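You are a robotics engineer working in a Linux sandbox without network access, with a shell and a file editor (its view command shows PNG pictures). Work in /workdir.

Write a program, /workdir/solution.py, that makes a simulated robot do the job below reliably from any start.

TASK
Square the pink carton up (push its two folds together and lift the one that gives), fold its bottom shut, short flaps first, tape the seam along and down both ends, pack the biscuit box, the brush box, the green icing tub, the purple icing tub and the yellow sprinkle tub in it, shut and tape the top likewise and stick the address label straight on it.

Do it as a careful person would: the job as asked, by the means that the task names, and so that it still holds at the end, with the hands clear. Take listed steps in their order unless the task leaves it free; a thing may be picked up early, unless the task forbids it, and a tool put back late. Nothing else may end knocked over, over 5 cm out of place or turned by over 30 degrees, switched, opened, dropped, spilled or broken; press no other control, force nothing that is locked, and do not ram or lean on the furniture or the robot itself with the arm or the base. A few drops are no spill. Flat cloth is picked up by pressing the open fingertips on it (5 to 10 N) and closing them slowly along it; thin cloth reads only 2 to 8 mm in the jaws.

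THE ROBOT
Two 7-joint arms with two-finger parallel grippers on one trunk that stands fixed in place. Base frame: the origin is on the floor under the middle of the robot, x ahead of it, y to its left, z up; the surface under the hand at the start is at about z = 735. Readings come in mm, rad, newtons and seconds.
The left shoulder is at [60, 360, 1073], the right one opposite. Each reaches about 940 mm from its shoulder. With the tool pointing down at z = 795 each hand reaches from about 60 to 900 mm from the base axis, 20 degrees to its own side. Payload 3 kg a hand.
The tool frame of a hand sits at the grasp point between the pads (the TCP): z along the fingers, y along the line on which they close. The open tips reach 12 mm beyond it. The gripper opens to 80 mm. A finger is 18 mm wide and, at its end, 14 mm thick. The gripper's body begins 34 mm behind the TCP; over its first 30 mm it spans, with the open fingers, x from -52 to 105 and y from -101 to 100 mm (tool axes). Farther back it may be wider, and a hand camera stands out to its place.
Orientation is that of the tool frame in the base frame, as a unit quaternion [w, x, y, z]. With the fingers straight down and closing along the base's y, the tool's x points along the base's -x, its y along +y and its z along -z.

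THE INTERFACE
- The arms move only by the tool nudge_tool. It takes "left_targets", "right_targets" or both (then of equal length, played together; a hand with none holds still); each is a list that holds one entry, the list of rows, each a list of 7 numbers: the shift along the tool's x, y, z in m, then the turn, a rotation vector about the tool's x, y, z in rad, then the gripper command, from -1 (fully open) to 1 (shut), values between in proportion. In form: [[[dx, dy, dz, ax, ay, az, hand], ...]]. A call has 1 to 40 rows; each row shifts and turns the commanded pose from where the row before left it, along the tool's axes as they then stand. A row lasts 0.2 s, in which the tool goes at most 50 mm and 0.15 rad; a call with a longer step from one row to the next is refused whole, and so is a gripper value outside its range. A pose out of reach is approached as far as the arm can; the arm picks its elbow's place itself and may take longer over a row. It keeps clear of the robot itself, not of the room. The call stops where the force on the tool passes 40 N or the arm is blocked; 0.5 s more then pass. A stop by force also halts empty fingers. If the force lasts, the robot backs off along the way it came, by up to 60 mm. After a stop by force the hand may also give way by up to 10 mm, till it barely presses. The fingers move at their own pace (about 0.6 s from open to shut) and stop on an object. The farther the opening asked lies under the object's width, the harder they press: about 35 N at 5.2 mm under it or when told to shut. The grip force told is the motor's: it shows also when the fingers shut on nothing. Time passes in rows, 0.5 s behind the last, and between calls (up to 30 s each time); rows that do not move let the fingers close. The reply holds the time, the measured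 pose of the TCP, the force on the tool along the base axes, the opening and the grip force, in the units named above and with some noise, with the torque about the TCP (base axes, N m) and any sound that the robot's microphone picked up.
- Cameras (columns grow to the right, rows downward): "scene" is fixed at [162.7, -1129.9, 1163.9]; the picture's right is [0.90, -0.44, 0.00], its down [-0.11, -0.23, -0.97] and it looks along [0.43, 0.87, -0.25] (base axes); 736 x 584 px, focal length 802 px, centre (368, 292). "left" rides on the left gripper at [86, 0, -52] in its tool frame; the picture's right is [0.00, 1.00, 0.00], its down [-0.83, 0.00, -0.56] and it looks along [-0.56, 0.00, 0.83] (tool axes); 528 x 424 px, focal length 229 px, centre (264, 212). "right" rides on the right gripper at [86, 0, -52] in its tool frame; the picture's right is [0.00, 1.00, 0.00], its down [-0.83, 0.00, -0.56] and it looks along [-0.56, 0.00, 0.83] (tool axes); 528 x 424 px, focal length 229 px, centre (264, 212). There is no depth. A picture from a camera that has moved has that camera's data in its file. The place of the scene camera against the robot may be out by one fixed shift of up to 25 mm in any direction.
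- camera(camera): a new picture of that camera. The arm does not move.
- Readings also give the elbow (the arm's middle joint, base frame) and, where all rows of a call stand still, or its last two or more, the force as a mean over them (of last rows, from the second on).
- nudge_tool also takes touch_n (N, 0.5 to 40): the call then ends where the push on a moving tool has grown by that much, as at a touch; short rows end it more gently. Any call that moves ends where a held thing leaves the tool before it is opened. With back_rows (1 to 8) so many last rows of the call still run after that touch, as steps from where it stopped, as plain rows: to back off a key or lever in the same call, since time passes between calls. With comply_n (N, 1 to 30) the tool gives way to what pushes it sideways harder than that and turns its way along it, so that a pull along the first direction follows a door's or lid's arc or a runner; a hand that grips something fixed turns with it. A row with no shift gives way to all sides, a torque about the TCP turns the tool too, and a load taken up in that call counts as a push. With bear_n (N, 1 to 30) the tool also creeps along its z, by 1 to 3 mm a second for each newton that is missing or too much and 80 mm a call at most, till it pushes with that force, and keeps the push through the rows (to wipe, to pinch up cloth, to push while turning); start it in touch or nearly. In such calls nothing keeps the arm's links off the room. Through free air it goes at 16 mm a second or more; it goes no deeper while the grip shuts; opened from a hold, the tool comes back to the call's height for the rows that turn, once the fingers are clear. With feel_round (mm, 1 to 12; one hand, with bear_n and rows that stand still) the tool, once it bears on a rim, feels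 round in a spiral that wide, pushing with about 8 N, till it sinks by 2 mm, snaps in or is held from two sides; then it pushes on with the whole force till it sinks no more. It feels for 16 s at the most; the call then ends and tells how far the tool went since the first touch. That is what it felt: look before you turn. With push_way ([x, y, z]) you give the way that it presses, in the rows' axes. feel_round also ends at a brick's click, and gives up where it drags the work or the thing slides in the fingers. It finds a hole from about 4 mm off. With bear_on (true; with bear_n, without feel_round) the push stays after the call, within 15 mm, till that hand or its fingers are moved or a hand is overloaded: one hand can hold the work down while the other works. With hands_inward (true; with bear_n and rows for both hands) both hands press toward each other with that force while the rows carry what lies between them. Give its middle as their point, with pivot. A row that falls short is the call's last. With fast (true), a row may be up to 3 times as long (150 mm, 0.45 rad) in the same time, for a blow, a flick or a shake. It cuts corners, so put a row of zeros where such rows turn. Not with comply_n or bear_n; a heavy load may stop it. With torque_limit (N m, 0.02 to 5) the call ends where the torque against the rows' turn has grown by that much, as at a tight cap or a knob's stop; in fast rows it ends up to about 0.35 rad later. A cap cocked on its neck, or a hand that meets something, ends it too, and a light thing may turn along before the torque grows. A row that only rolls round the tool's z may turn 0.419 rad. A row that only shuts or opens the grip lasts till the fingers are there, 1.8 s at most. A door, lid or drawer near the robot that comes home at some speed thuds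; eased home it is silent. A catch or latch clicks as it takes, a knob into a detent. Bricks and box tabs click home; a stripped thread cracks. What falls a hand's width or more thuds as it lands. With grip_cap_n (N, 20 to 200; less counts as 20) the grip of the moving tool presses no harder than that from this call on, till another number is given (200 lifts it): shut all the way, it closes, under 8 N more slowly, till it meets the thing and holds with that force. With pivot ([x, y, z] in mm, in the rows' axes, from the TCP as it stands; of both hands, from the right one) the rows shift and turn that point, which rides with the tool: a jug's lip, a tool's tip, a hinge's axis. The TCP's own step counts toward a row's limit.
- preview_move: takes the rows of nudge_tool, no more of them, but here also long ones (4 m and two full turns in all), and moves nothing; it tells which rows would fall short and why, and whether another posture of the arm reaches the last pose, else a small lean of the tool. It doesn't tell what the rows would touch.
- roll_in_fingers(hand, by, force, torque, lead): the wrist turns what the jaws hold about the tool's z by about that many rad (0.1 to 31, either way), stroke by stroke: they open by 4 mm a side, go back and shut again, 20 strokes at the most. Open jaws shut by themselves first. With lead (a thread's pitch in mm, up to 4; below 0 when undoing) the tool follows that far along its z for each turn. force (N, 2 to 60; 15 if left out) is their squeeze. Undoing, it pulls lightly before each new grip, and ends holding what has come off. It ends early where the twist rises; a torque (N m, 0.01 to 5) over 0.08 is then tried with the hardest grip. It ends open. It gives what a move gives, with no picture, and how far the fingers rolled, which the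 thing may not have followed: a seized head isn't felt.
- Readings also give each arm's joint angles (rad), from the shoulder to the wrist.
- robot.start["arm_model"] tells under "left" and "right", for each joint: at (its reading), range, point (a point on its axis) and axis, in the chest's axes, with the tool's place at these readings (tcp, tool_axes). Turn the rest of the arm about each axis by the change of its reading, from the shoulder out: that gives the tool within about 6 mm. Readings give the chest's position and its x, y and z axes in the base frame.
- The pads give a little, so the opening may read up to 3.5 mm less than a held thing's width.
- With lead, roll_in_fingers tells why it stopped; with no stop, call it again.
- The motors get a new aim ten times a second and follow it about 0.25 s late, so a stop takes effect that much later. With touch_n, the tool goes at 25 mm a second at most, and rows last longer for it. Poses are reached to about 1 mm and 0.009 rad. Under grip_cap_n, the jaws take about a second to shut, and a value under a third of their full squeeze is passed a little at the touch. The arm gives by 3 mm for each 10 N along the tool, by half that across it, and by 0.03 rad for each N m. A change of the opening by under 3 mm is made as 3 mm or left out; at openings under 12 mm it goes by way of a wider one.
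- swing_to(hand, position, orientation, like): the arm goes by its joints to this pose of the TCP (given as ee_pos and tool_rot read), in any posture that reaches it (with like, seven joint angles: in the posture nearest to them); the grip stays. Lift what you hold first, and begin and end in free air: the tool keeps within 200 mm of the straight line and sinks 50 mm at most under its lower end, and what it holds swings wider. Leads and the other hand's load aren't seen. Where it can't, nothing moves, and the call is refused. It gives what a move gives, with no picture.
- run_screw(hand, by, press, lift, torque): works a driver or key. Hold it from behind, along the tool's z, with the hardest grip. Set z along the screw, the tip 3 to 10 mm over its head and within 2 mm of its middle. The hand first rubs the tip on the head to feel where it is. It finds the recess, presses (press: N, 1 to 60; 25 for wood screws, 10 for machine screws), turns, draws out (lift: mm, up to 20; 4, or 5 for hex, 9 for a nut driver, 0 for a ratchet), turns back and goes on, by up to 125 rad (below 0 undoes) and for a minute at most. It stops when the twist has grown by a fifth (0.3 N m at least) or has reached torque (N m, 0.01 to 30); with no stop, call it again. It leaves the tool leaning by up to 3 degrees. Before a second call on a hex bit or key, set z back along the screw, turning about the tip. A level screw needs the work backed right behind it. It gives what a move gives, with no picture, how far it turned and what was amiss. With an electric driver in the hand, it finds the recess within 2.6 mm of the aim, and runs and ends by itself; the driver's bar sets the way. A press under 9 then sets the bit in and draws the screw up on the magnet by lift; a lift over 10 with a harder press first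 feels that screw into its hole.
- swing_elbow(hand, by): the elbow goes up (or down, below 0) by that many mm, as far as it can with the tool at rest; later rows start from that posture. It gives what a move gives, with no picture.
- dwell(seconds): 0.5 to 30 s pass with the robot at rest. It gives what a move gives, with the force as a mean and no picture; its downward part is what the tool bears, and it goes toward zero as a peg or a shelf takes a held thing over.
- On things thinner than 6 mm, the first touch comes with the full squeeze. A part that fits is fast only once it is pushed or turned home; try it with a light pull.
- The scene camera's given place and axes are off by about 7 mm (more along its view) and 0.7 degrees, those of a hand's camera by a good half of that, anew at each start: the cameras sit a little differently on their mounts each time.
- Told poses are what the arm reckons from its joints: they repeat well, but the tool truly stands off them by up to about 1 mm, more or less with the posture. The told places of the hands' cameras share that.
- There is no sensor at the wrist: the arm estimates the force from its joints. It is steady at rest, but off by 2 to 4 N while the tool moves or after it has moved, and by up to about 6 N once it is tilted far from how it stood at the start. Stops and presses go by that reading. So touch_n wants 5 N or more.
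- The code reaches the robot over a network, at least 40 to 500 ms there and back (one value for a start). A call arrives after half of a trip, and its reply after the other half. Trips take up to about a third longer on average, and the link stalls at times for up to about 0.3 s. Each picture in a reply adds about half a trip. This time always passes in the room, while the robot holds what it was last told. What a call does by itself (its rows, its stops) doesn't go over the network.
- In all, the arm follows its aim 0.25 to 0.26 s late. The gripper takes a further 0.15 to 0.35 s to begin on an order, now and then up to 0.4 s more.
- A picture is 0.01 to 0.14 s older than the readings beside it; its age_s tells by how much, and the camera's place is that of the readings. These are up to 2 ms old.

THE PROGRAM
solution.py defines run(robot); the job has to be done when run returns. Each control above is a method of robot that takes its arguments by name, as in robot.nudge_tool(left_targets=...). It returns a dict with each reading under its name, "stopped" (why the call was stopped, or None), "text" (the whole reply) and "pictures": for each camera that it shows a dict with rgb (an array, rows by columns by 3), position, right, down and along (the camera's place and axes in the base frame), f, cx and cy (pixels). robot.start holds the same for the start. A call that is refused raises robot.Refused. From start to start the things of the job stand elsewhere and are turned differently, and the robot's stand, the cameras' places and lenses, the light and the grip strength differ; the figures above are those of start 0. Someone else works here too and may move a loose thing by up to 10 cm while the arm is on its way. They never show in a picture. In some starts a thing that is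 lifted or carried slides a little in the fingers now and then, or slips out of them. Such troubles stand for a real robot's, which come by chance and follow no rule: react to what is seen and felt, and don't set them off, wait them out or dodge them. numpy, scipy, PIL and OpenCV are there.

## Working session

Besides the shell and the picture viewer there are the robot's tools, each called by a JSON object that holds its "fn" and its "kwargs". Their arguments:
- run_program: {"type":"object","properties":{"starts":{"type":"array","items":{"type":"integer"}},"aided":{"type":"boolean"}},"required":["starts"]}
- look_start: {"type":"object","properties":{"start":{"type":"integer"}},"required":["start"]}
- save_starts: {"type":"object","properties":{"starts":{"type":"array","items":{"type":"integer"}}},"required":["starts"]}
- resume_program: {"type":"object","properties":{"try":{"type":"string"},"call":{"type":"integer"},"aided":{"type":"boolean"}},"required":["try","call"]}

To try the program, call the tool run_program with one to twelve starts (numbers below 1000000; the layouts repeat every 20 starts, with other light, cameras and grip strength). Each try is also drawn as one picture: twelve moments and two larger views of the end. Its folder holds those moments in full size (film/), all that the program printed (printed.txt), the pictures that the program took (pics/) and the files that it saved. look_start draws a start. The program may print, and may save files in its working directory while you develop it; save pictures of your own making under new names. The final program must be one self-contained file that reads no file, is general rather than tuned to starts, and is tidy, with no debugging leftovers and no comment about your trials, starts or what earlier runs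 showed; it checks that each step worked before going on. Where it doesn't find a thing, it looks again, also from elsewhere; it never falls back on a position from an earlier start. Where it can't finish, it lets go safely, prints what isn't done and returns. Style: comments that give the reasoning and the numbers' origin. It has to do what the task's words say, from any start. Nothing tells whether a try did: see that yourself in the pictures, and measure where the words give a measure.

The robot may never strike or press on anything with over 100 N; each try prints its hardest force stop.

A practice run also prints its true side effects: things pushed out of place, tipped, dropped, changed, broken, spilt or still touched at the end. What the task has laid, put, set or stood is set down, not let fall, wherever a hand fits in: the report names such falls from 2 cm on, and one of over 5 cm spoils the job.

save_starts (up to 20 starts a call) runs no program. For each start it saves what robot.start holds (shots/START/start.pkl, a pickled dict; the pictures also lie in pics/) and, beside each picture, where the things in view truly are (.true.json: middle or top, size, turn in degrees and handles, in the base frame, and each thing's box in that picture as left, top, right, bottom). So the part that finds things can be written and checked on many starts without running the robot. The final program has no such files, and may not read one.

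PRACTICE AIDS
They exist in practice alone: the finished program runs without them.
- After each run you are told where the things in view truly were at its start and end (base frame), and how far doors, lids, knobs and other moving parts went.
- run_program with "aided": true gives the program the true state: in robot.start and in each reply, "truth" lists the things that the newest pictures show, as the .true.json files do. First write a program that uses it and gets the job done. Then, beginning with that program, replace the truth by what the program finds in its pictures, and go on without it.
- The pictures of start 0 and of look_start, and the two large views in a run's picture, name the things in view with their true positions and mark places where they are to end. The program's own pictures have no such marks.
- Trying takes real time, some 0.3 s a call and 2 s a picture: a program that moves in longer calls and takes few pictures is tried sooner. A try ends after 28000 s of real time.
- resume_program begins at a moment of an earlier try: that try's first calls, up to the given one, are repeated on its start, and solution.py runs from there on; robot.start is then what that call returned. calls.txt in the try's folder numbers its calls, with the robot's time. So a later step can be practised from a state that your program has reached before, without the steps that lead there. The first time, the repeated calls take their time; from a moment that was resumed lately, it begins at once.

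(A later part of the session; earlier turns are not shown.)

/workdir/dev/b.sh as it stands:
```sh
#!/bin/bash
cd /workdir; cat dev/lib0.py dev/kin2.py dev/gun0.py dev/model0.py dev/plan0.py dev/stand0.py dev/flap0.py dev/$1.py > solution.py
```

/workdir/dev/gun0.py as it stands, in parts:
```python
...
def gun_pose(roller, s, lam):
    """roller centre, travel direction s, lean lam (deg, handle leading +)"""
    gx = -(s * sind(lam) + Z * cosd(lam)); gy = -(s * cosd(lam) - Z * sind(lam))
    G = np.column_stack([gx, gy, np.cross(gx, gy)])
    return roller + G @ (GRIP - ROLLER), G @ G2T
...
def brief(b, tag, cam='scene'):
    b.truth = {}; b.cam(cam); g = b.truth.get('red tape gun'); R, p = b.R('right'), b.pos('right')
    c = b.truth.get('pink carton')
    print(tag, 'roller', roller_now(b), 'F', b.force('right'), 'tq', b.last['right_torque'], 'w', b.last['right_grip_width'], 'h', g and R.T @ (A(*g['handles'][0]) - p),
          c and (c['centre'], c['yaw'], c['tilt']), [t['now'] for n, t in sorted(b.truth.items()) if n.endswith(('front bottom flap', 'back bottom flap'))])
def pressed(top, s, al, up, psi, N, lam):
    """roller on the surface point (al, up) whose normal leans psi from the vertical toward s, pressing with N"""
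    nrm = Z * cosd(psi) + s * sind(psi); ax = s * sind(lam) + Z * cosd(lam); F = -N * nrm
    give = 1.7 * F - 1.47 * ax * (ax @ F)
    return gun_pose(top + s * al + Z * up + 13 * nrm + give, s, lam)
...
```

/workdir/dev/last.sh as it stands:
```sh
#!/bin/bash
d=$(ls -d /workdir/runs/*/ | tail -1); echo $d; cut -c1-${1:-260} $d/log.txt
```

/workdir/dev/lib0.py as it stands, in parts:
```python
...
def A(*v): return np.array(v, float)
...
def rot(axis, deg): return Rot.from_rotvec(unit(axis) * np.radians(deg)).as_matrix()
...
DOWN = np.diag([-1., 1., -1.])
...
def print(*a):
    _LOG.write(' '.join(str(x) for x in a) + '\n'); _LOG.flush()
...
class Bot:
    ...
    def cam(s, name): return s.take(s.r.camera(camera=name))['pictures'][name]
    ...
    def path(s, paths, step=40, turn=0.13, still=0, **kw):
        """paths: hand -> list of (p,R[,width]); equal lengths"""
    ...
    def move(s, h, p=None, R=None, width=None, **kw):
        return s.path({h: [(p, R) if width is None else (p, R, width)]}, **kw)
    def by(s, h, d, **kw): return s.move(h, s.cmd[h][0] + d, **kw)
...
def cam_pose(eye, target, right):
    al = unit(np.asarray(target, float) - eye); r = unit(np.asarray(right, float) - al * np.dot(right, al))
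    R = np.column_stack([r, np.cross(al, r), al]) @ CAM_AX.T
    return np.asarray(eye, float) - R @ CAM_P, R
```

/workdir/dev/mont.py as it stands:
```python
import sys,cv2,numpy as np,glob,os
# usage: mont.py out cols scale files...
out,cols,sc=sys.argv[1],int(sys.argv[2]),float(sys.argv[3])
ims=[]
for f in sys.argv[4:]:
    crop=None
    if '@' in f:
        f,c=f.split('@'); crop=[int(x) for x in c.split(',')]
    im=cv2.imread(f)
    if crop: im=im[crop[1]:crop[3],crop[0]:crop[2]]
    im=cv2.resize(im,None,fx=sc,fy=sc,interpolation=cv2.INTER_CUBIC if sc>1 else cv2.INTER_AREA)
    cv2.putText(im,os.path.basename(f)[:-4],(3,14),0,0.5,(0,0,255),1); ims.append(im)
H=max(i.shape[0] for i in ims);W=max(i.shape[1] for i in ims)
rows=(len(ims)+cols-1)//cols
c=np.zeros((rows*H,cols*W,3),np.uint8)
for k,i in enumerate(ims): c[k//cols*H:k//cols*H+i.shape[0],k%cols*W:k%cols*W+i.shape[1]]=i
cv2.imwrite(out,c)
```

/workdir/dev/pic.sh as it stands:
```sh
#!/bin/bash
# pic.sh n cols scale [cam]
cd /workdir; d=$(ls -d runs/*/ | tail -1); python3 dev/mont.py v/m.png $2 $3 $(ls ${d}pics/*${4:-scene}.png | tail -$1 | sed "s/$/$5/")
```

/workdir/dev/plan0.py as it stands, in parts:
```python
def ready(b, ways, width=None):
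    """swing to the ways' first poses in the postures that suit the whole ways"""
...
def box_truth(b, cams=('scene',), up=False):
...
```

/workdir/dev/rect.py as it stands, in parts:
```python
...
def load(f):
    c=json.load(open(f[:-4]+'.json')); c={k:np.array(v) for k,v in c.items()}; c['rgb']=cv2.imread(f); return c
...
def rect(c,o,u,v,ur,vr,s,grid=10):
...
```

View /workdir/v/m.png

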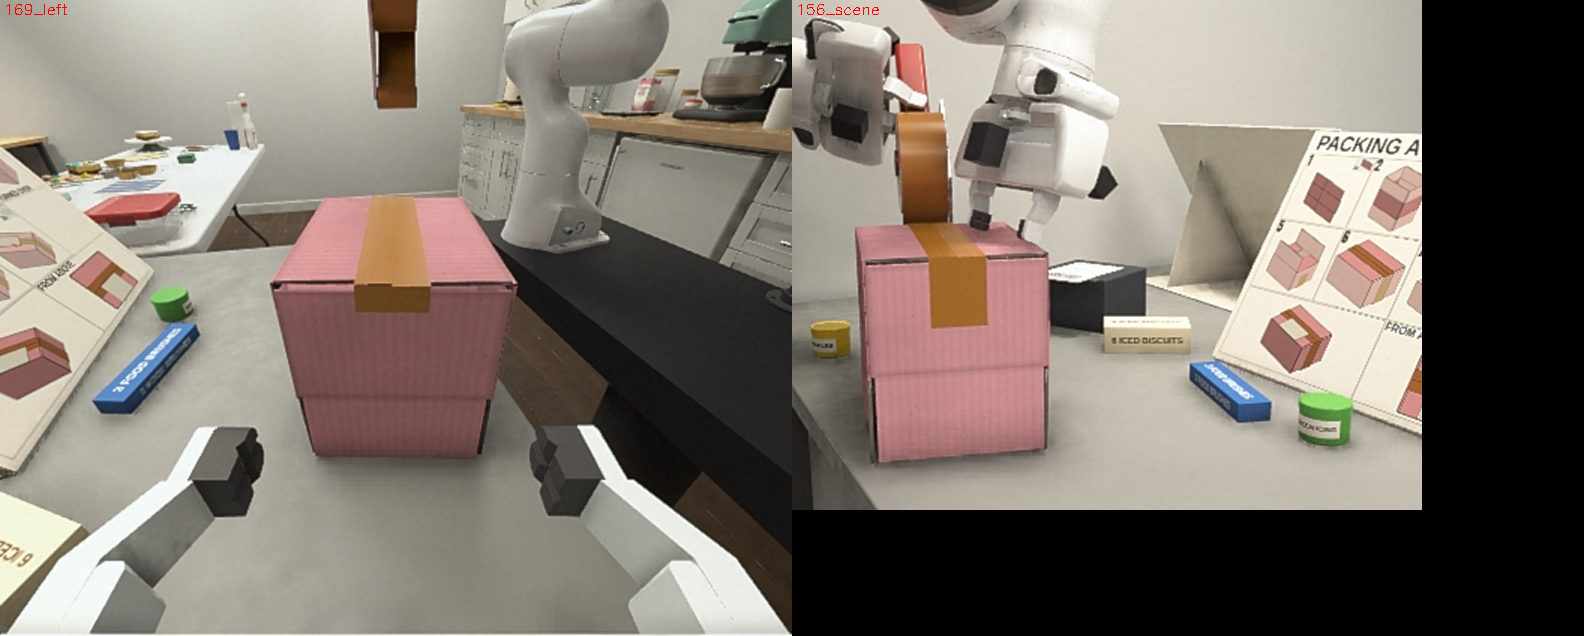

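```bash
cd /workdir; tail -56 runs/033_start4/calls.txt | cut -c1-110 | sed -n 22,40p; cat > dev/e16.py <<'EOF'
def run(robot):
    b = Bot(robot)
    C, a, n = box_truth(b); s = -a; top = C + Z * 3
    G = lambda *x: pressed(top, s, *x); side = -np.cross(Z, s)
    L = 56
    b.move('right', *G(100, 0, 0, 6, L), step=3, turn=0.05, still=3); brief(b, 'top')
    b.move('right', *G(106, 0, 0, 6, L), step=3)
    for psi in (25, 50, 70, 90):
        b.move('right', *G(107, -1, psi, {25: 8, 50: 14}.get(psi, 13), L), step=2, still=3); brief(b, psi)
    for up in (-15, -30, -45, -55):
        b.move('right', *G(108, up, 90, 13, L), step=3, still=3); brief(b, up)
    for lam in (48, 44, 40, 36):
        b.move('right', *G(108, -55, 90, 8, lam), step=3, turn=0.04, still=3); brief(b, lam)
    b.by('right', s * 40, step=3, still=2); brief(b, 'off')
    b.by('left', Z * 110 + side * 40, step=15); ready(b, {'left': [(A(560, 430, 1220), DOWN)]})
    b.by('right', Z * 150, step=20); b.by('right', -s * 400, step=20)
    ready(b, {'left': [cam_pose(top + s * 300 + Z * 100, top + s * 100 - Z * 30, -side)]}); b.cam('left')
EOF
dev/b.sh e16
```

```text
105 240.8 s camera
106 242.1 s nudge_tool
107 246.1 s swing_to
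108 248.1 s nudge_tool
109 251.0 s nudge_tool
110 251.1 s camera
111 252.7 s nudge_tool
112 254.6 s nudge_tool
113 254.7 s camera
114 256.3 s nudge_tool
115 256.4 s camera
116 258.0 s nudge_tool
117 258.1 s camera
118 259.7 s nudge_tool
119 259.8 s camera
120 263.2 s nudge_tool
121 263.4 s camera
122 266.7 s nudge_tool
123 266.9 s camera
```

{"fn": "resume_program", "kwargs": {"try": "runs/033_start4", "call": 110, "aided": true}}

```text
start 4: the program ran to its end; ended at 304 s after 36 calls; force stops 0; side effects: parcel gun is still touched; picture: runs/034_start4/film.png
truly, at the start (base frame, mm): pink carton middle [505.0, 48.0, 737.0], turned -88.0 degrees; biscuit box middle [765.0, 119.0, 752.0], turned -30.0 degrees; pink carton inside top [460.0, 46.0, 813.0], turned -88.0 degrees; brush box middle [735.0, -85.0, 745.0], turned -105.0 degrees; green icing tub middle [747.0, -213.0, 753.0], turned -69.0 degrees; purple icing tub middle [537.0, 416.0, 753.0], turned -84.0 degrees; yellow sprinkle tub middle [409.0, 281.0, 753.0], turned -60.0 degrees; address label middle [744.0, 262.0, 810.0], turned -62.0 degrees; pink carton back top flap middle [600.0, -98.0, 746.0], turned to 0.0 degrees (shut 90.0, open 0.0); pink carton right top flap middle [597.0, -128.0, 739.0], turned to -0.0 degrees (shut 90.0, open 0.0); pink carton back wall middle [511.0, -102.0, 746.0], turned to 178.0 degrees (shut 90.0, open 0.0); pink carton right wall middle [513.0, -132.0, 739.0], turned to 2.0 degrees (shut 90.0, open 0.0); pink carton back bottom flap middle [423.0, -106.0, 746.0], turned to 0.0 degrees (shut 90.0, open 0.0); pink carton right bottom flap middle [428.0, -136.0, 739.0], turned to -0.0 degrees (shut 90.0, open 0.0); pink carton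 front top flap middle [594.0, 52.0, 737.0], turned to 0.0 degrees (shut 90.0, open 0.0); red tape gun middle [541.0, -348.0, 764.0], turned 9.0 degrees
truly, at the end (base frame, mm): pink carton middle [384.0, 15.0, 861.0], turned -103.0 degrees; biscuit box middle [765.0, 119.0, 752.0], turned -30.0 degrees; pink carton inside top [459.0, -2.0, 906.0], turned -103.0 degrees; brush box middle [735.0, -85.0, 745.0], turned -105.0 degrees; green icing tub middle [747.0, -213.0, 753.0], turned -69.0 degrees; yellow sprinkle tub middle [409.0, 281.0, 753.0], turned -60.0 degrees; address label middle [744.0, 262.0, 810.0], turned -62.0 degrees; red tape gun middle [409.0, -202.0, 1147.0], turned -106.0 degrees; pink carton left wall middle [482.0, 100.0, 861.0], turned to 88.3 degrees (shut 90.0, open 0.0); pink carton left bottom flap middle [473.0, 63.0, 908.0], turned to 90.4 degrees (shut 90.0, open 0.0); pink carton left top flap middle [482.0, 100.0, 777.0], turned to 0.0 degrees (shut 90.0, open 0.0); pink carton front bottom flap middle [421.0, 7.0, 912.0], turned to 90.3 degrees (shut 90.0, open 0.0); pink carton back bottom flap middle [496.0, -14.0, 912.0], turned to 90.4 degrees (shut 90.0, open 0.0); pink carton back wall middle [533.0, -23.0, 861.0], turned to 91.7 degrees (shut 90.0, open 0.0); pink carton right bottom flap middle [444.0, -72.0, 899.0], turned to 103.8 degrees (shut 90.0, open 0.0); pink carton front top flap middle [384.0, 15.0, 773.0], turned to -0.4 degrees (shut 90.0, open 0.0)
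truly, parts that move: pink carton back top flap turns from 90 (shut) to 0 (open) degrees: 0 at the start, 0 to 1.9 on the way, 1.9 at the end; pink carton right top flap turns from 90 (shut) to 0 (open) degrees: -0 at the start, -0 to -0 on the way, -0 at the end; pink carton back wall turns from 90 (shut) to 0 (open) degrees: 178 at the start, 91.1 to 178 on the way, 91.7 at the end; pink carton right wall turns from 90 (shut) to 0 (open) degrees: 2 at the start, 2 to 88.9 on the way, 88.3 at the end; pink carton back bottom flap turns from 90 (shut) to 0 (open) degrees: 0 at the start, 0 to 90.6 on the way, 90.4 at the end; pink carton right bottom flap turns from 90 (shut) to 0 (open) degrees: -0 at the start, -0 to 104.4 on the way, 103.8 at the end; pink carton front top flap turns from 90 (shut) to 0 (open) degrees: 0 at the start, -0.4 to 0.8 on the way, -0.4 at the end; pink carton left bottom flap turns from 90 (shut) to 0 (open) degrees: 89.6 at the start, 89.6 to 93.2 on the way, 90.4 at the end
```

```bash
cd /workdir; dev/last.sh 200 | tail -32; dev/pic.sh 1 1 1 left
```

```text
/workdir/runs/034_start4/
box [458.   -3.4 911.5] -103.0 90 bbf=90.5 btf=1.9 bw=91.7 fbf=90.4 lbf=92.1 lw=88.3 rbf=103.9 rw=88.3
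top roller [480.4  97.5 921.6] F [ 0.9 -0.1  3.7] tq [-0.5, 0.31, 0.3] w 22.7 h [ 37.1  -2.9 -15.1] ([384.0, 16.0, 861.0], -103.0, 90) [90.5, 90.4]
25 roller [483.8 113.4 913.4] F [ 0.6  0.9 -4.1] tq [0.59, 0.1, 0.22] w 21.8 h [ 36.9  -0.3 -15.4] ([384.0, 16.0, 861.0], -103.0, 90) [90.5, 90.4]
50 roller [483.5 113.4 913.8] F [-1.1  0.1 -4. ] tq [0.5, 0.06, 0.38] w 21.8 h [ 36.7  -0.  -15.3] ([384.0, 16.0, 861.0], -103.0, 90) [90.5, 90.4]
70 roller [483.7 112.2 917. ] F [ 1.4  2.2 -3.7] tq [0.5, -0.01, 0.14] w 21.8 h [ 36.8  -0.2 -14.9] ([384.0, 16.0, 861.0], -103.0, 90) [90.5, 90.4]
   >> heard: rip
90 roller [483.2 111.2 917.5] F [ 2.9  4.  -2.1] tq [0.8, 0.05, 0.11] w 22.1 h [ 37.6   0.4 -15.2] ([384.0, 16.0, 861.0], -103.0, 90) [90.5, 90.4]
-15 roller [482.8 111.6 903. ] F [ 1.7  1.3 -3.5] tq [0.79, 0.05, 0.25] w 22.1 h [ 37.4   0.6 -14.6] ([384.0, 15.0, 861.0], -103.0, 90) [90.5, 90.4]
-30 roller [482.9 111.7 888.5] F [ 1.3  0.7 -2.4] tq [0.95, 0.26, 0.28] w 22.1 h [ 37.    0.3 -14.5] ([384.0, 15.0, 861.0], -103.0, 90) [90.5, 90.4]
-45 roller [482.9 111.3 873.5] F [ 0.3  0.7 -3.1] tq [0.93, 0.01, 0.28] w 22.1 h [ 37.3   0.5 -14.6] ([384.0, 15.0, 861.0], -103.0, 90) [90.4, 90.4]
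-55 roller [482.5 111.2 864.6] F [-0.5 -0.4 -3.9] tq [0.83, 0.03, 0.36] w 22.1 h [ 37.9  -0.  -13.9] ([384.0, 15.0, 861.0], -103.0, 90) [90.4, 90.3]
48 roller [483.4 111.  862.8] F [ 0.7 -2.3 -3.4] tq [0.56, 0.19, 0.38] w 22.1 h [ 37.4   0.3 -15.2] ([384.0, 15.0, 861.0], -103.0, 90) [90.4, 90.3]
44 roller [482.6 110.1 862.5] F [-0.3  0.1 -4.3] tq [0.38, 0.09, 0.18] w 22.1 h [ 37.6   0.4 -14.7] ([384.0, 15.0, 861.0], -103.0, 90) [90.4, 90.3]
   >> heard: snap
40 roller [483.4 111.5 861.9] F [ 0.7  1.  -3.9] tq [0.79, 0.03, 0.29] w 22.1 h [ 36.5   0.4 -15.1] ([384.0, 15.0, 861.0], -103.0, 90) [90.4, 90.3]
36 roller [483.2 111.1 862.9] F [ 0.1  3.4 -1.1] tq [0.85, 0.09, 0.15] w 22.4 h [ 36.6   0.5 -15.1] ([384.0, 15.0, 861.0], -103.0, 90) [90.4, 90.3]
off roller [491.5 146.5 862.8] F [ 0.4 -1.3 -3.4] tq [0.4, 0.0, 0.32] w 22.4 h [ 37.    0.5 -14.5] ([384.0, 15.0, 861.0], -103.0, 90) [90.4, 90.3]
ready left -0.00 [-0.13, -0.18, -0.01, 1.89, -0.0, 1.43, -0.14]
ready left 0.19 [-0.11, 0.51, -0.08, 2.17, 1.23, 1.8, 0.43]
```

View /workdir/v/m.png

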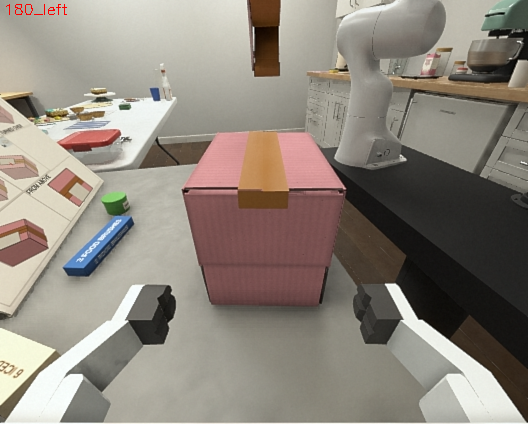

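```bash
cd /workdir; ls v | tr '\n' ' '; cat dev/rect.py; ls runs/02[1-7]*/pics/*right.png runs/02[1-7]*/pics/*left.png 2>/dev/null | tr '\n' ' '
```

```text
a.png b.png c.png m.png m0.png m1.png import sys,cv2,numpy as np,json
def load(f):
    c=json.load(open(f[:-4]+'.json')); c={k:np.array(v) for k,v in c.items()}; c['rgb']=cv2.imread(f); return c
def proj(c,P):
    d=np.asarray(P,float)-c['position']; z=d@c['along']
    return np.stack([c['cx']+c['f']*(d@c['right'])/z-0.5, c['cy']+c['f']*(d@c['down'])/z-0.5],-1)
def rect(c,o,u,v,ur,vr,s,grid=10):
    o,u,v=map(lambda a:np.array(a,float),(o,u,v))
    U,V=np.meshgrid(np.arange(ur[0],ur[1],1/s),np.arange(vr[1],vr[0],-1/s))
    px=proj(c,o+U[...,None]*u+V[...,None]*v).astype(np.float32)
    im=cv2.remap(c['rgb'],px[...,0],px[...,1],cv2.INTER_CUBIC)
    if grid:
        ov=im.copy()
        for a in range(int(np.ceil(ur[0]/grid))*grid,int(ur[1]),grid):
            x=int((a-ur[0])*s); cv2.line(ov,(x,0),(x,im.shape[0]),(255,255,0),1); cv2.putText(im,str(a),(x+1,10),0,0.35,(255,0,0),1);cv2.putText(ov,str(a),(x+1,10),0,0.35,(255,0,0),1)
        for a in range(int(np.ceil(vr[0]/grid))*grid,int(vr[1]),grid):
            y=int((vr[1]-a)*s); cv2.line(ov,(0,y),(im.shape[1],y),(255,255,0),1); cv2.putText(im,str(a),(0,y-1),0,0.35,(255,0,0),1);cv2.putText(ov,str(a),(0,y-1),0,0.35,(255,0,0),1)
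        im=cv2.addWeighted(im,0.7,ov,0.3,0)
    return im
```

```bash
cd /workdir; cat > dev/e17.py <<'EOF'
def run(robot):
    b = Bot(robot)
    b.cam('scene'); g = b.truth['red tape gun']; G = rot(Z, g['yaw']); o = A(*g['handles'][0]); print(g)
    for e, t in (((205, 0, 150), (215, 0, 0)), ((130, -10, 150), (215, 0, 0)), ((200, -110, 130), (215, 0, 0))):
        ready(b, {'right': [cam_pose(o + G @ A(*e), o + G @ A(*t), -G[:, 1])]}); b.cam('right')
EOF
dev/b.sh e17; grep -h "" runs/020_start4/calls.txt | sed -n 24p
```

```text
24 57.2 s swing_to
```

{"fn": "resume_program", "kwargs": {"try": "runs/020_start4", "call": 24, "aided": true}}

```text
start 4: the program ran to its end; ended at 67 s after 7 calls; force stops 0; side effects: none; picture: runs/035_start4/film.png
truly, at the start (base frame, mm): pink carton middle [505.0, 48.0, 737.0], turned -88.0 degrees; biscuit box middle [765.0, 119.0, 752.0], turned -30.0 degrees; pink carton inside top [460.0, 46.0, 813.0], turned -88.0 degrees; brush box middle [735.0, -85.0, 745.0], turned -105.0 degrees; green icing tub middle [747.0, -213.0, 753.0], turned -69.0 degrees; purple icing tub middle [537.0, 416.0, 753.0], turned -84.0 degrees; yellow sprinkle tub middle [409.0, 281.0, 753.0], turned -60.0 degrees; address label middle [744.0, 262.0, 810.0], turned -62.0 degrees; pink carton back top flap middle [600.0, -98.0, 746.0], turned to 0.0 degrees (shut 90.0, open 0.0); pink carton right top flap middle [597.0, -128.0, 739.0], turned to -0.0 degrees (shut 90.0, open 0.0); pink carton back wall middle [511.0, -102.0, 746.0], turned to 178.0 degrees (shut 90.0, open 0.0); pink carton right wall middle [513.0, -132.0, 739.0], turned to 2.0 degrees (shut 90.0, open 0.0); pink carton back bottom flap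 middle [423.0, -106.0, 746.0], turned to 0.0 degrees (shut 90.0, open 0.0); pink carton right bottom flap middle [428.0, -136.0, 739.0], turned to -0.0 degrees (shut 90.0, open 0.0); pink carton front top flap middle [594.0, 52.0, 737.0], turned to 0.0 degrees (shut 90.0, open 0.0); red tape gun middle [541.0, -348.0, 764.0], turned 9.0 degrees
truly, at the end (base frame, mm): pink carton middle [380.0, 9.0, 861.0], turned -105.0 degrees; biscuit box middle [765.0, 119.0, 752.0], turned -30.0 degrees; brush box middle [735.0, -85.0, 745.0], turned -105.0 degrees; green icing tub middle [747.0, -213.0, 753.0], turned -69.0 degrees; purple icing tub middle [537.0, 416.0, 753.0], turned -84.0 degrees; yellow sprinkle tub middle [409.0, 281.0, 753.0], turned -60.0 degrees; address label middle [744.0, 262.0, 810.0], turned -62.0 degrees; red tape gun middle [537.0, -354.0, 764.0], turned 9.0 degrees; pink carton left bottom flap middle [482.0, 93.0, 946.0], turned to 0.0 degrees (shut 90.0, open 0.0); pink carton left wall middle [482.0, 93.0, 861.0], turned to 90.5 degrees (shut 90.0, open 0.0); pink carton front bottom flap middle [380.0, 9.0, 950.0], turned to 0.0 degrees (shut 90.0, open 0.0); pink carton right wall middle [426.0, -114.0, 861.0], turned to 90.5 degrees (shut 90.0, open 0.0); pink carton right top flap middle [426.0, -114.0, 777.0], turned to -0.0 degrees (shut 90.0, open 0.0); pink carton back bottom flap middle [528.0, -30.0, 950.0], turned to 0.0 degrees (shut 90.0, open 0.0); carton leaflet middle [914.0, -165.0, 868.0], turned -87.0 degrees; pink carton right bottom flap middle [426.0, -114.0, 946.0], turned to -0.0 degrees (shut 90.0, open 0.0)
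truly, parts that move: pink carton back top flap turns from 90 (shut) to 0 (open) degrees: 0 at the start, 0 to 0.5 on the way, 0.5 at the end; pink carton right top flap turns from 90 (shut) to 0 (open) degrees: -0 at the start, -0 to -0 on the way, -0 at the end; pink carton back wall turns from 90 (shut) to 0 (open) degrees: 178 at the start, 89.5 to 178 on the way, 89.5 at the end; pink carton right wall turns from 90 (shut) to 0 (open) degrees: 2 at the start, 2 to 90.5 on the way, 90.5 at the end; pink carton back bottom flap turns from 90 (shut) to 0 (open) degrees: 0 at the start, 0 to 0 on the way, 0 at the end; pink carton right bottom flap turns from 90 (shut) to 0 (open) degrees: -0 at the start, -0 to -0 on the way, -0 at the end; pink carton front top flap turns from 90 (shut) to 0 (open) degrees: 0 at the start, 0 to 0 on the way, 0 at the end; pink carton left bottom flap turns from 90 (shut) to 0 (open) degrees: 0 at the start, 0 to 0 on the way, 0 at the end
```

```bash
cd /workdir; dev/last.sh 200 | tail; dev/pic.sh 3 3 1 right
```

```text
/workdir/runs/035_start4/
{'name': 'red tape gun', 'centre': [541.0, -348.0, 764.0], 'size': [307.0, 125.0, 58.0], 'yaw': 9.0, 'tilt': 0, 'foot_top_z': [735.0, 793.0], 'handles': [[452.0, -381.0, 764.0]]}
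ready right 0.36 [0.28, 0.48, -0.2, 2.14, 2.5, 0.17, 0.65]
ready right 0.05 [-0.0, 0.41, -0.06, 2.46, 2.81, 0.86, 0.18]
ready right 0.64 [-0.06, 0.5, -0.2, 2.21, 1.75, 0.92, 1.43]
```

View /workdir/v/m.png

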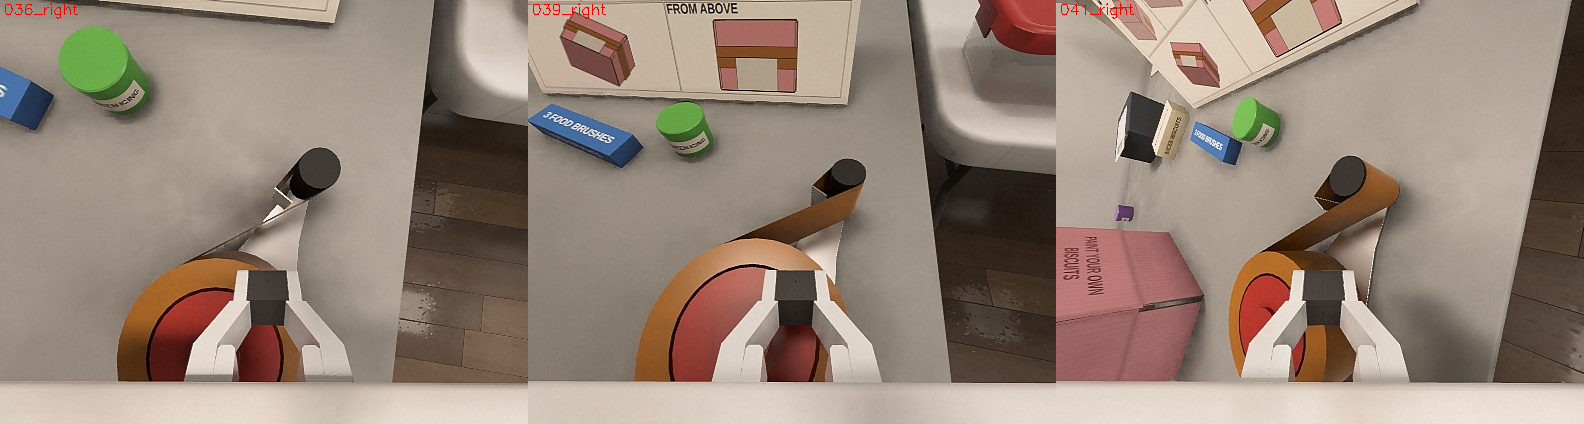

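```bash
cd /workdir; cat > /tmp/t2.py <<'EOF'
exec(open('dev/rect.py').read())
o=np.array([452,-381,764+25.]); u=np.array([np.cos(np.radians(9)),np.sin(np.radians(9)),0]); v=np.cross([0,0,1],u)
ims=[rect(load(f'runs/035_start4/pics/{n}_right.png'),o,u,v,(180,260),(-55,25),7,10) for n in ('036','039')]
cv2.imwrite('v/m.png',np.hstack(ims))
EOF
python3 /tmp/t2.py
```

```text
(no output)
```

View /workdir/v/m.png

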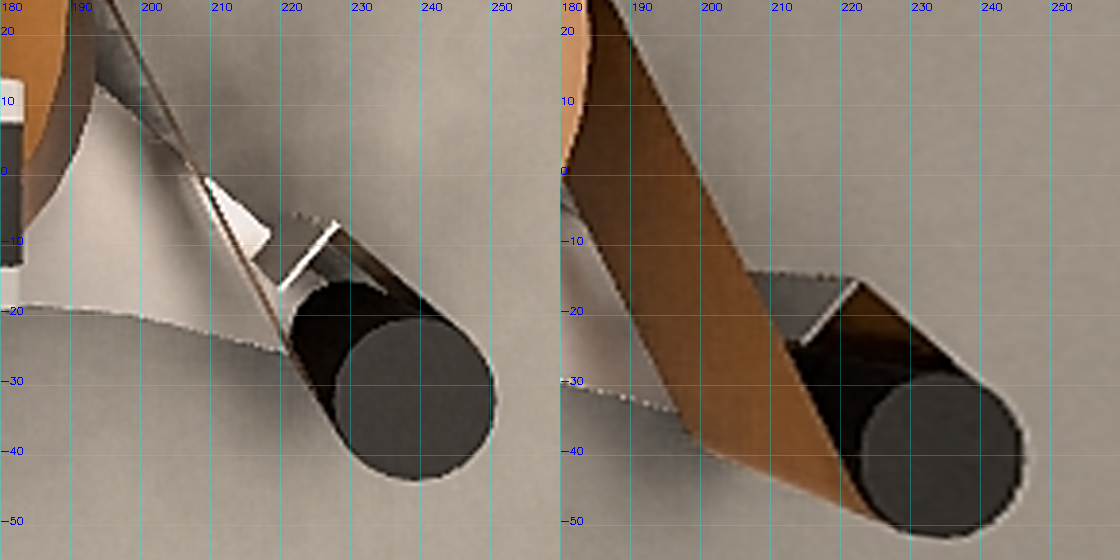

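```bash
cd /workdir; cat > /tmp/t2.py <<'EOF'
exec(open('dev/rect.py').read())
a=np.radians(77); s=np.array([np.cos(a),np.sin(a),0]); o=np.array([458,-3,914.5])+s*108; u=np.cross([0,0,1],s)
ims=[rect(load(f),o,u,[0,0,1],(-85,85),(-110,20),3.5,10) for f in ('runs/033_start4/pics/169_left.png','runs/034_start4/pics/180_left.png')]
cv2.imwrite('v/m.png',np.hstack(ims))
EOF
python3 /tmp/t2.py
```

```text
(no output)
```

View /workdir/v/m.png

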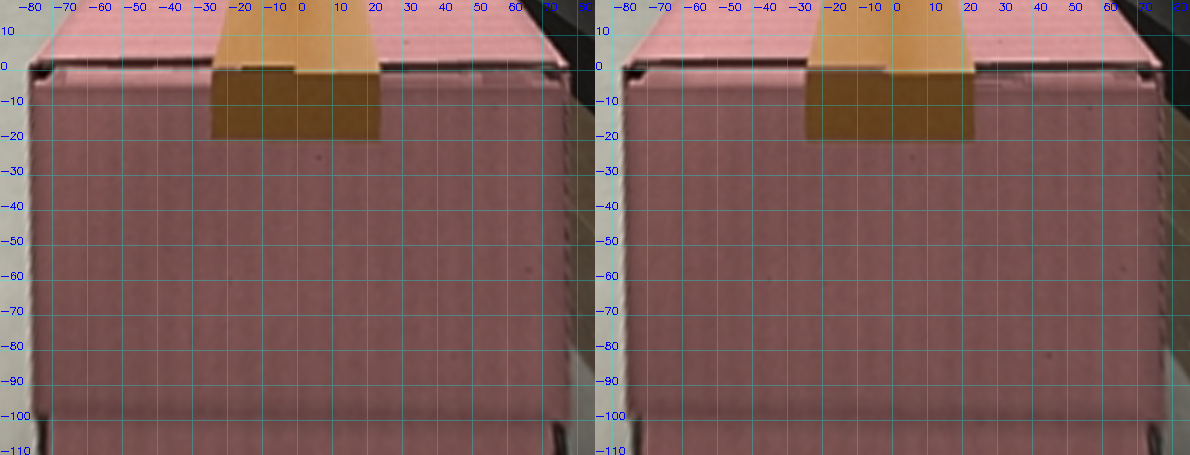

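```bash
cd /workdir; cat > dev/e16.py <<'EOF'
def run(robot):
    b = Bot(robot)
    C, a, n = box_truth(b); s = -a; top = C + Z * 3
    G = lambda *x: pressed(top, s, *x); side = -np.cross(Z, s)
    L = 52
    b.move('right', *G(104, 0, 0, 5, L), step=3)
    b.path({'right': [G(107, -1, psi, N, L) for psi, N in ((25, 6), (50, 9), (70, 8), (90, 7))]}, step=2, still=3); brief(b, 90)
    for up in (-40, -76):
        b.move('right', *G(108, up, 90, 7, L), step=5, still=3); brief(b, up)
    for lam in (46, 43, 40, 37):
        b.move('right', *G(108, -76, 90, 6, lam), step=3, turn=0.04, still=3); brief(b, lam)
    b.by('right', s * 40, step=3, still=2); brief(b, 'off')
    b.by('left', Z * 110 + side * 40, step=15); ready(b, {'left': [(A(560, 430, 1220), DOWN)]})
    b.by('right', Z * 150, step=20); b.by('right', -s * 400, step=20)
    ready(b, {'left': [cam_pose(top + s * 300 + Z * 100, top + s * 100 - Z * 30, -side)]}); b.cam('left')
EOF
dev/b.sh e16
```

```text
(no output)
```

{"fn": "resume_program", "kwargs": {"try": "runs/033_start4", "call": 110, "aided": true}}

```text
start 4: the program ran to its end; ended at 292 s after 24 calls; force stops 0; side effects: parcel gun is still touched; picture: runs/036_start4/film.png
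truly, at the start (base frame, mm): pink carton middle [505.0, 48.0, 737.0], turned -88.0 degrees; biscuit box middle [765.0, 119.0, 752.0], turned -30.0 degrees; pink carton inside top [460.0, 46.0, 813.0], turned -88.0 degrees; brush box middle [735.0, -85.0, 745.0], turned -105.0 degrees; green icing tub middle [747.0, -213.0, 753.0], turned -69.0 degrees; purple icing tub middle [537.0, 416.0, 753.0], turned -84.0 degrees; yellow sprinkle tub middle [409.0, 281.0, 753.0], turned -60.0 degrees; address label middle [744.0, 262.0, 810.0], turned -62.0 degrees; pink carton back top flap middle [600.0, -98.0, 746.0], turned to 0.0 degrees (shut 90.0, open 0.0); pink carton right top flap middle [597.0, -128.0, 739.0], turned to -0.0 degrees (shut 90.0, open 0.0); pink carton back wall middle [511.0, -102.0, 746.0], turned to 178.0 degrees (shut 90.0, open 0.0); pink carton right wall middle [513.0, -132.0, 739.0], turned to 2.0 degrees (shut 90.0, open 0.0); pink carton back bottom flap middle [423.0, -106.0, 746.0], turned to 0.0 degrees (shut 90.0, open 0.0); pink carton right bottom flap middle [428.0, -136.0, 739.0], turned to -0.0 degrees (shut 90.0, open 0.0); pink carton front top flap middle [594.0, 52.0, 737.0], turned to 0.0 degrees (shut 90.0, open 0.0); red tape gun middle [541.0, -348.0, 764.0], turned 9.0 degrees
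truly, at the end (base frame, mm): pink carton middle [384.0, 14.0, 861.0], turned -102.0 degrees; biscuit box middle [765.0, 119.0, 752.0], turned -30.0 degrees; pink carton inside top [459.0, -3.0, 906.0], turned -102.0 degrees; brush box middle [735.0, -85.0, 745.0], turned -105.0 degrees; green icing tub middle [747.0, -213.0, 753.0], turned -69.0 degrees; yellow sprinkle tub middle [409.0, 281.0, 753.0], turned -60.0 degrees; address label middle [744.0, 262.0, 810.0], turned -62.0 degrees; red tape gun middle [409.0, -197.0, 1125.0], turned -105.0 degrees; pink carton left wall middle [482.0, 99.0, 861.0], turned to 88.3 degrees (shut 90.0, open 0.0); pink carton left bottom flap middle [472.0, 62.0, 908.0], turned to 90.8 degrees (shut 90.0, open 0.0); pink carton left top flap middle [482.0, 99.0, 777.0], turned to 0.0 degrees (shut 90.0, open 0.0); pink carton front bottom flap middle [421.0, 6.0, 912.0], turned to 90.3 degrees (shut 90.0, open 0.0); pink carton back bottom flap middle [496.0, -15.0, 912.0], turned to 90.4 degrees (shut 90.0, open 0.0); pink carton back wall middle [533.0, -23.0, 861.0], turned to 91.7 degrees (shut 90.0, open 0.0); pink carton right bottom flap middle [444.0, -73.0, 899.0], turned to 103.8 degrees (shut 90.0, open 0.0); pink carton front top flap middle [384.0, 14.0, 773.0], turned to -0.3 degrees (shut 90.0, open 0.0)
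truly, parts that move: pink carton back top flap turns from 90 (shut) to 0 (open) degrees: 0 at the start, 0 to 2 on the way, 1.8 at the end; pink carton right top flap turns from 90 (shut) to 0 (open) degrees: -0 at the start, -0 to -0 on the way, -0 at the end; pink carton back wall turns from 90 (shut) to 0 (open) degrees: 178 at the start, 91.7 to 178 on the way, 91.7 at the end; pink carton right wall turns from 90 (shut) to 0 (open) degrees: 2 at the start, 2 to 88.3 on the way, 88.3 at the end; pink carton back bottom flap turns from 90 (shut) to 0 (open) degrees: 0 at the start, 0 to 90.5 on the way, 90.4 at the end; pink carton right bottom flap turns from 90 (shut) to 0 (open) degrees: -0 at the start, -0 to 103.9 on the way, 103.8 at the end; pink carton front top flap turns from 90 (shut) to 0 (open) degrees: 0 at the start, -0.3 to 0 on the way, -0.3 at the end; pink carton front bottom flap turns from 90 (shut) to 0 (open) degrees: 90.4 at the start, 90.3 to 90.4 on the way, 90.3 at the end
```

```bash
cd /workdir; dev/last.sh 200 | tail -32; dev/pic.sh 1 1 1 left
```

```text
/workdir/runs/036_start4/
box [458.   -3.4 911.5] -103.0 90 bbf=90.5 btf=1.9 bw=91.7 fbf=90.4 lbf=92.1 lw=88.3 rbf=103.9 rw=88.3
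90 roller [483.  113.3 914.8] F [ 1.9  1.4 -4.5] tq [0.61, -0.01, 0.19] w 22.1 h [ 37.1   0.1 -15.9] ([384.0, 16.0, 861.0], -103.0, 90) [90.5, 90.4]
-40 roller [483.2 113.5 876.5] F [ 0.   0.5 -2.7] tq [0.49, 0.17, 0.28] w 22.1 h [ 36.8  -0.4 -15.1] ([384.0, 16.0, 861.0], -103.0, 90) [90.5, 90.4]
-76 roller [482.7 113.6 840.6] F [ 1.3 -2.2 -3.3] tq [0.63, 0.13, 0.45] w 22.1 h [ 36.4   0.2 -15.2] ([384.0, 16.0, 861.0], -103.0, 90) [90.5, 90.4]
46 roller [483.6 113.  839.7] F [ 1.8 -0.2 -3.6] tq [0.75, 0.08, 0.25] w 22.1 h [ 36.7  -0.  -15.5] ([384.0, 16.0, 861.0], -103.0, 90) [90.5, 90.4]
43 roller [483. 115. 841.] F [ 0.7  6.3 -0.1] tq [0.88, 0.2, 0.15] w 22.1 h [ 37.2   0.4 -15.3] ([384.0, 14.0, 861.0], -103.0, 90) [90.5, 90.4]
40 roller [483.  117.1 842.6] F [4.5 9.4 2.5] tq [0.9, 0.19, -0.02] w 22.1 h [ 36.8   0.9 -14.9] ([383.0, 13.0, 861.0], -102.0, 90) [90.4, 90.4]
37 roller [483.5 118.  844.3] F [ 3.6 11.7  4.4] tq [0.9, 0.02, 0.25] w 22.4 h [ 37.1   1.  -15.2] ([383.0, 13.0, 861.0], -102.0, 90) [90.4, 90.3]
   >> heard: snap
off roller [491.5 150.6 841.1] F [ 0.8 -3.  -2.4] tq [0.52, 0.16, 0.46] w 22.4 h [ 37.1   0.8 -14.7] ([383.0, 13.0, 861.0], -102.0, 90) [90.4, 90.3]
ready left -0.00 [-0.13, -0.18, -0.01, 1.89, -0.0, 1.43, -0.14]
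ready left 0.19 [-0.17, 0.5, -0.02, 2.17, 1.21, 1.78, 0.43]
```

View /workdir/v/m.png

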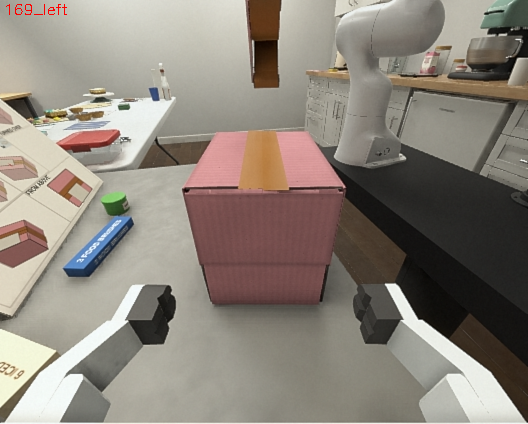

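```bash
cd /workdir; cat > dev/e16.py <<'EOF'
def run(robot):
    b = Bot(robot)
    C, a, n = box_truth(b); s = -a; top = C + Z * 3
    G = lambda *x: pressed(top, s, *x); side = -np.cross(Z, s)
    L = 54
    b.move('right', *G(102, 0, 0, 5, L), step=3)
    b.path({'right': [G(106, -1, psi, N, L) for psi, N in ((25, 8), (50, 16), (70, 16), (90, 15))]}, step=2, still=3); brief(b, 90)
    for up in (-30, -60):
        b.move('right', *G(108, up, 90, 15, L), step=5, still=3); brief(b, up)
    for k in range(4):
        b.by('right', s * 12, step=3, still=2); brief(b, 'off')
    b.by('left', Z * 110 + side * 40, step=15); ready(b, {'left': [(A(560, 430, 1220), DOWN)]})
    b.by('right', Z * 150, step=20); b.by('right', -s * 400, step=20)
    ready(b, {'left': [cam_pose(top + s * 300 + Z * 100, top + s * 100 - Z * 30, -side)]}); b.cam('left')
EOF
dev/b.sh e16
```

```text
(no output)
```

{"fn": "resume_program", "kwargs": {"try": "runs/033_start4", "call": 110, "aided": true}}

```text
start 4: the program ran to its end; ended at 289 s after 22 calls; force stops 0; side effects: parcel gun is still touched; picture: runs/037_start4/film.png
truly, at the start (base frame, mm): pink carton middle [505.0, 48.0, 737.0], turned -88.0 degrees; biscuit box middle [765.0, 119.0, 752.0], turned -30.0 degrees; pink carton inside top [460.0, 46.0, 813.0], turned -88.0 degrees; brush box middle [735.0, -85.0, 745.0], turned -105.0 degrees; green icing tub middle [747.0, -213.0, 753.0], turned -69.0 degrees; purple icing tub middle [537.0, 416.0, 753.0], turned -84.0 degrees; yellow sprinkle tub middle [409.0, 281.0, 753.0], turned -60.0 degrees; address label middle [744.0, 262.0, 810.0], turned -62.0 degrees; pink carton back top flap middle [600.0, -98.0, 746.0], turned to 0.0 degrees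 (shut 90.0, open 0.0); pink carton right top flap middle [597.0, -128.0, 739.0], turned to -0.0 degrees (shut 90.0, open 0.0); pink carton back wall middle [511.0, -102.0, 746.0], turned to 178.0 degrees (shut 90.0, open 0.0); pink carton right wall middle [513.0, -132.0, 739.0], turned to 2.0 degrees (shut 90.0, open 0.0); pink carton back bottom flap middle [423.0, -106.0, 746.0], turned to 0.0 degrees (shut 90.0, open 0.0); pink carton right bottom flap middle [428.0, -136.0, 739.0], turned to -0.0 degrees (shut 90.0, open 0.0); pink carton front top flap middle [594.0, 52.0, 737.0], turned to 0.0 degrees (shut 90.0, open 0.0); red tape gun middle [541.0, -348.0, 764.0], turned 9.0 degrees
truly, at the end (base frame, mm): pink carton middle [321.0, -333.0, 857.0], turned -93.0 degrees; biscuit box middle [765.0, 119.0, 752.0], turned -30.0 degrees; pink carton inside top [397.0, -338.0, 904.0], turned -93.0 degrees; brush box middle [735.0, -85.0, 745.0], turned -105.0 degrees; green icing tub middle [747.0, -213.0, 753.0], turned -69.0 degrees; purple icing tub middle [537.0, 416.0, 753.0], turned -84.0 degrees; yellow sprinkle tub middle [409.0, 281.0, 753.0], turned -60.0 degrees; address label middle [744.0, 262.0, 810.0], turned -62.0 degrees; red tape gun middle [419.0, -150.0, 982.0], turned -109.0 degrees; pink carton left wall middle [404.0, -233.0, 860.0], turned to 88.3 degrees (shut 90.0, open 0.0); pink carton back bottom flap middle [435.0, -344.0, 911.0], turned to 90.4 degrees (shut 90.0, open 0.0); pink carton front bottom flap middle [358.0, -335.0, 909.0], turned to 90.3 degrees (shut 90.0, open 0.0); pink carton left top flap middle [407.0, -233.0, 775.0], turned to -0.0 degrees (shut 90.0, open 0.0); pink carton back wall middle [474.0, -346.0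, 862.0], turned to 91.7 degrees (shut 90.0, open 0.0); label feeder middle [767.0, 274.0, 772.0], turned -62.0 degrees; pink carton right bottom flap middle [394.0, -409.0, 897.0], turned to 103.8 degrees (shut 90.0, open 0.0)
truly, parts that move: pink carton back top flap turns from 90 (shut) to 0 (open) degrees: 0 at the start, -0.7 to 1.9 on the way, 0.4 at the end; pink carton right top flap turns from 90 (shut) to 0 (open) degrees: -0 at the start, -0 to -0 on the way, -0 at the end; pink carton back wall turns from 90 (shut) to 0 (open) degrees: 178 at the start, 91.6 to 178 on the way, 91.7 at the end; pink carton right wall turns from 90 (shut) to 0 (open) degrees: 2 at the start, 2 to 88.3 on the way, 88.3 at the end; pink carton back bottom flap turns from 90 (shut) to 0 (open) degrees: 0 at the start, 0 to 90.5 on the way, 90.4 at the end; pink carton right bottom flap turns from 90 (shut) to 0 (open) degrees: -0 at the start, -0 to 103.9 on the way, 103.8 at the end; pink carton front top flap turns from 90 (shut) to 0 (open) degrees: 0 at the start, 0 to 0 on the way, 0 at the end; pink carton front bottom flap turns from 90 (shut) to 0 (open) degrees: 90.4 at the start, 90.3 to 90.4 on the way, 90.3 at the end
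```

```bash
cd /workdir; dev/last.sh 200 | tail -32; dev/pic.sh 1 1 1 left
```

```text
/workdir/runs/037_start4/
box [458.   -3.4 911.5] -103.0 90 bbf=90.5 btf=1.9 bw=91.7 fbf=90.4 lbf=92.1 lw=88.3 rbf=103.9 rw=88.3
90 roller [482.4 107.9 921.5] F [1.4 2.7 2.4] tq [0.4, 0.23, 0.32] w 21.8 h [ 37.    0.3 -15.1] ([384.0, 16.0, 861.0], -103.0, 90) [90.5, 90.4]
-30 roller [483.3 111.9 907. ] F [ 5.3 18.5 24.4] tq [-0.65, 0.38, 0.57] w 23.5 h [ 39.9  -4.5 -15.7] ([382.0, 9.0, 861.0], -102.0, 90) [90.5, 90.4]
-60 roller [481.8 102.2 870.5] F [ 2.8 -0.4  4.6] tq [-1.04, 0.45, 0.49] w 30.2 h [ 43.  -16.7 -13. ] ([380.0, -11.0, 861.0], -97.0, 90) [90.5, 90.4]
off roller [485.7 116.5 866.5] F [1.5 2.1 2.7] tq [-0.6, 0.06, 0.56] w 30.2 h [ 42.1 -16.3 -14.2] ([380.0, -11.0, 861.0], -97.0, 90) [90.5, 90.4]
   >> heard: snap
off roller [487.6 129.6 862.3] F [-0.8 -1.5 -3.1] tq [0.43, 0.07, 0.44] w 25.2 h [ 41.4   6.3 -13.9] ([380.0, -10.0, 861.0], -97.0, 90) [90.5, 90.4]
off roller [490.4 141.7 862.7] F [-0.7 -0.8 -4.8] tq [0.5, -0.03, 0.37] w 25.2 h [ 41.8   6.8 -13.9] ([381.0, -10.0, 861.0], -97.0, 90) [90.5, 90.4]
off roller [493.2 151.4 862.2] F [ 0.2 -1.1 -4.9] tq [0.39, -0.08, 0.4] w 24.4 h [ 41.1   5.7 -13.5] ([381.0, -9.0, 861.0], -97.0, 90) [90.5, 90.4]
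ready left -0.00 [-0.12, -0.18, -0.02, 1.89, -0.0, 1.43, -0.14]
   >> right hand out of reach, approached as far as the arm can: row 1 (row 1: the arm is stretched; short by 19.0 mm and 0.0 rad)
ready left 0.19 [-0.11, 0.51, -0.08, 2.17, 1.23, 1.8, 0.43]
```

View /workdir/v/m.png

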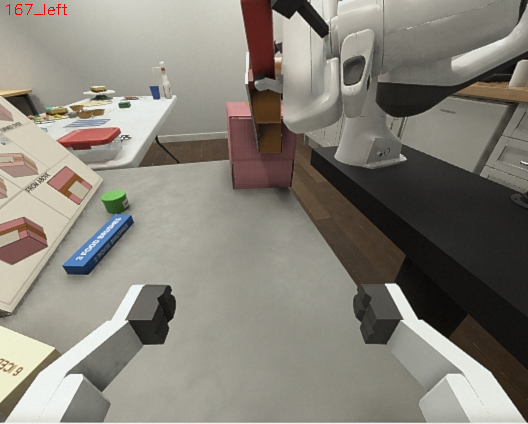

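```bash
cd /workdir; cat > dev/e16.py <<'EOF'
def run(robot):
    b = Bot(robot)
    C, a, n = box_truth(b); s = -a; top = C + Z * 3
    G = lambda *x: pressed(top, s, *x); side = -np.cross(Z, s)
    L = 53
    P = lambda al, up, lam=L: gun_pose(top + s * al + Z * up, s, lam)
    b.move('right', *G(102, 0, 0, 5, L), step=3)
    b.path({'right': [P(116, 5), P(122, 0), P(122, -8)]}, step=2, still=3); brief(b, 'out')
    b.move('right', *P(108, -8), step=3, still=3); brief(b, 'in')
    for up in (-30, -55):
        b.move('right', *P(108, up), step=5, still=3); brief(b, up)
    for k in range(4):
        b.by('right', s * 10, step=3, still=2); brief(b, 'off')
    b.by('left', Z * 110 + side * 40, step=15); ready(b, {'left': [(A(560, 430, 1220), DOWN)]})
    b.move('right', *P(140, 45, 40), step=20); b.move('right', *P(-200, 100, 20), step=30)
    ready(b, {'left': [cam_pose(top + s * 300 + Z * 100, top + s * 100 - Z * 30, -side)]}); b.cam('left')
EOF
dev/b.sh e16
```

```text
(no output)
```

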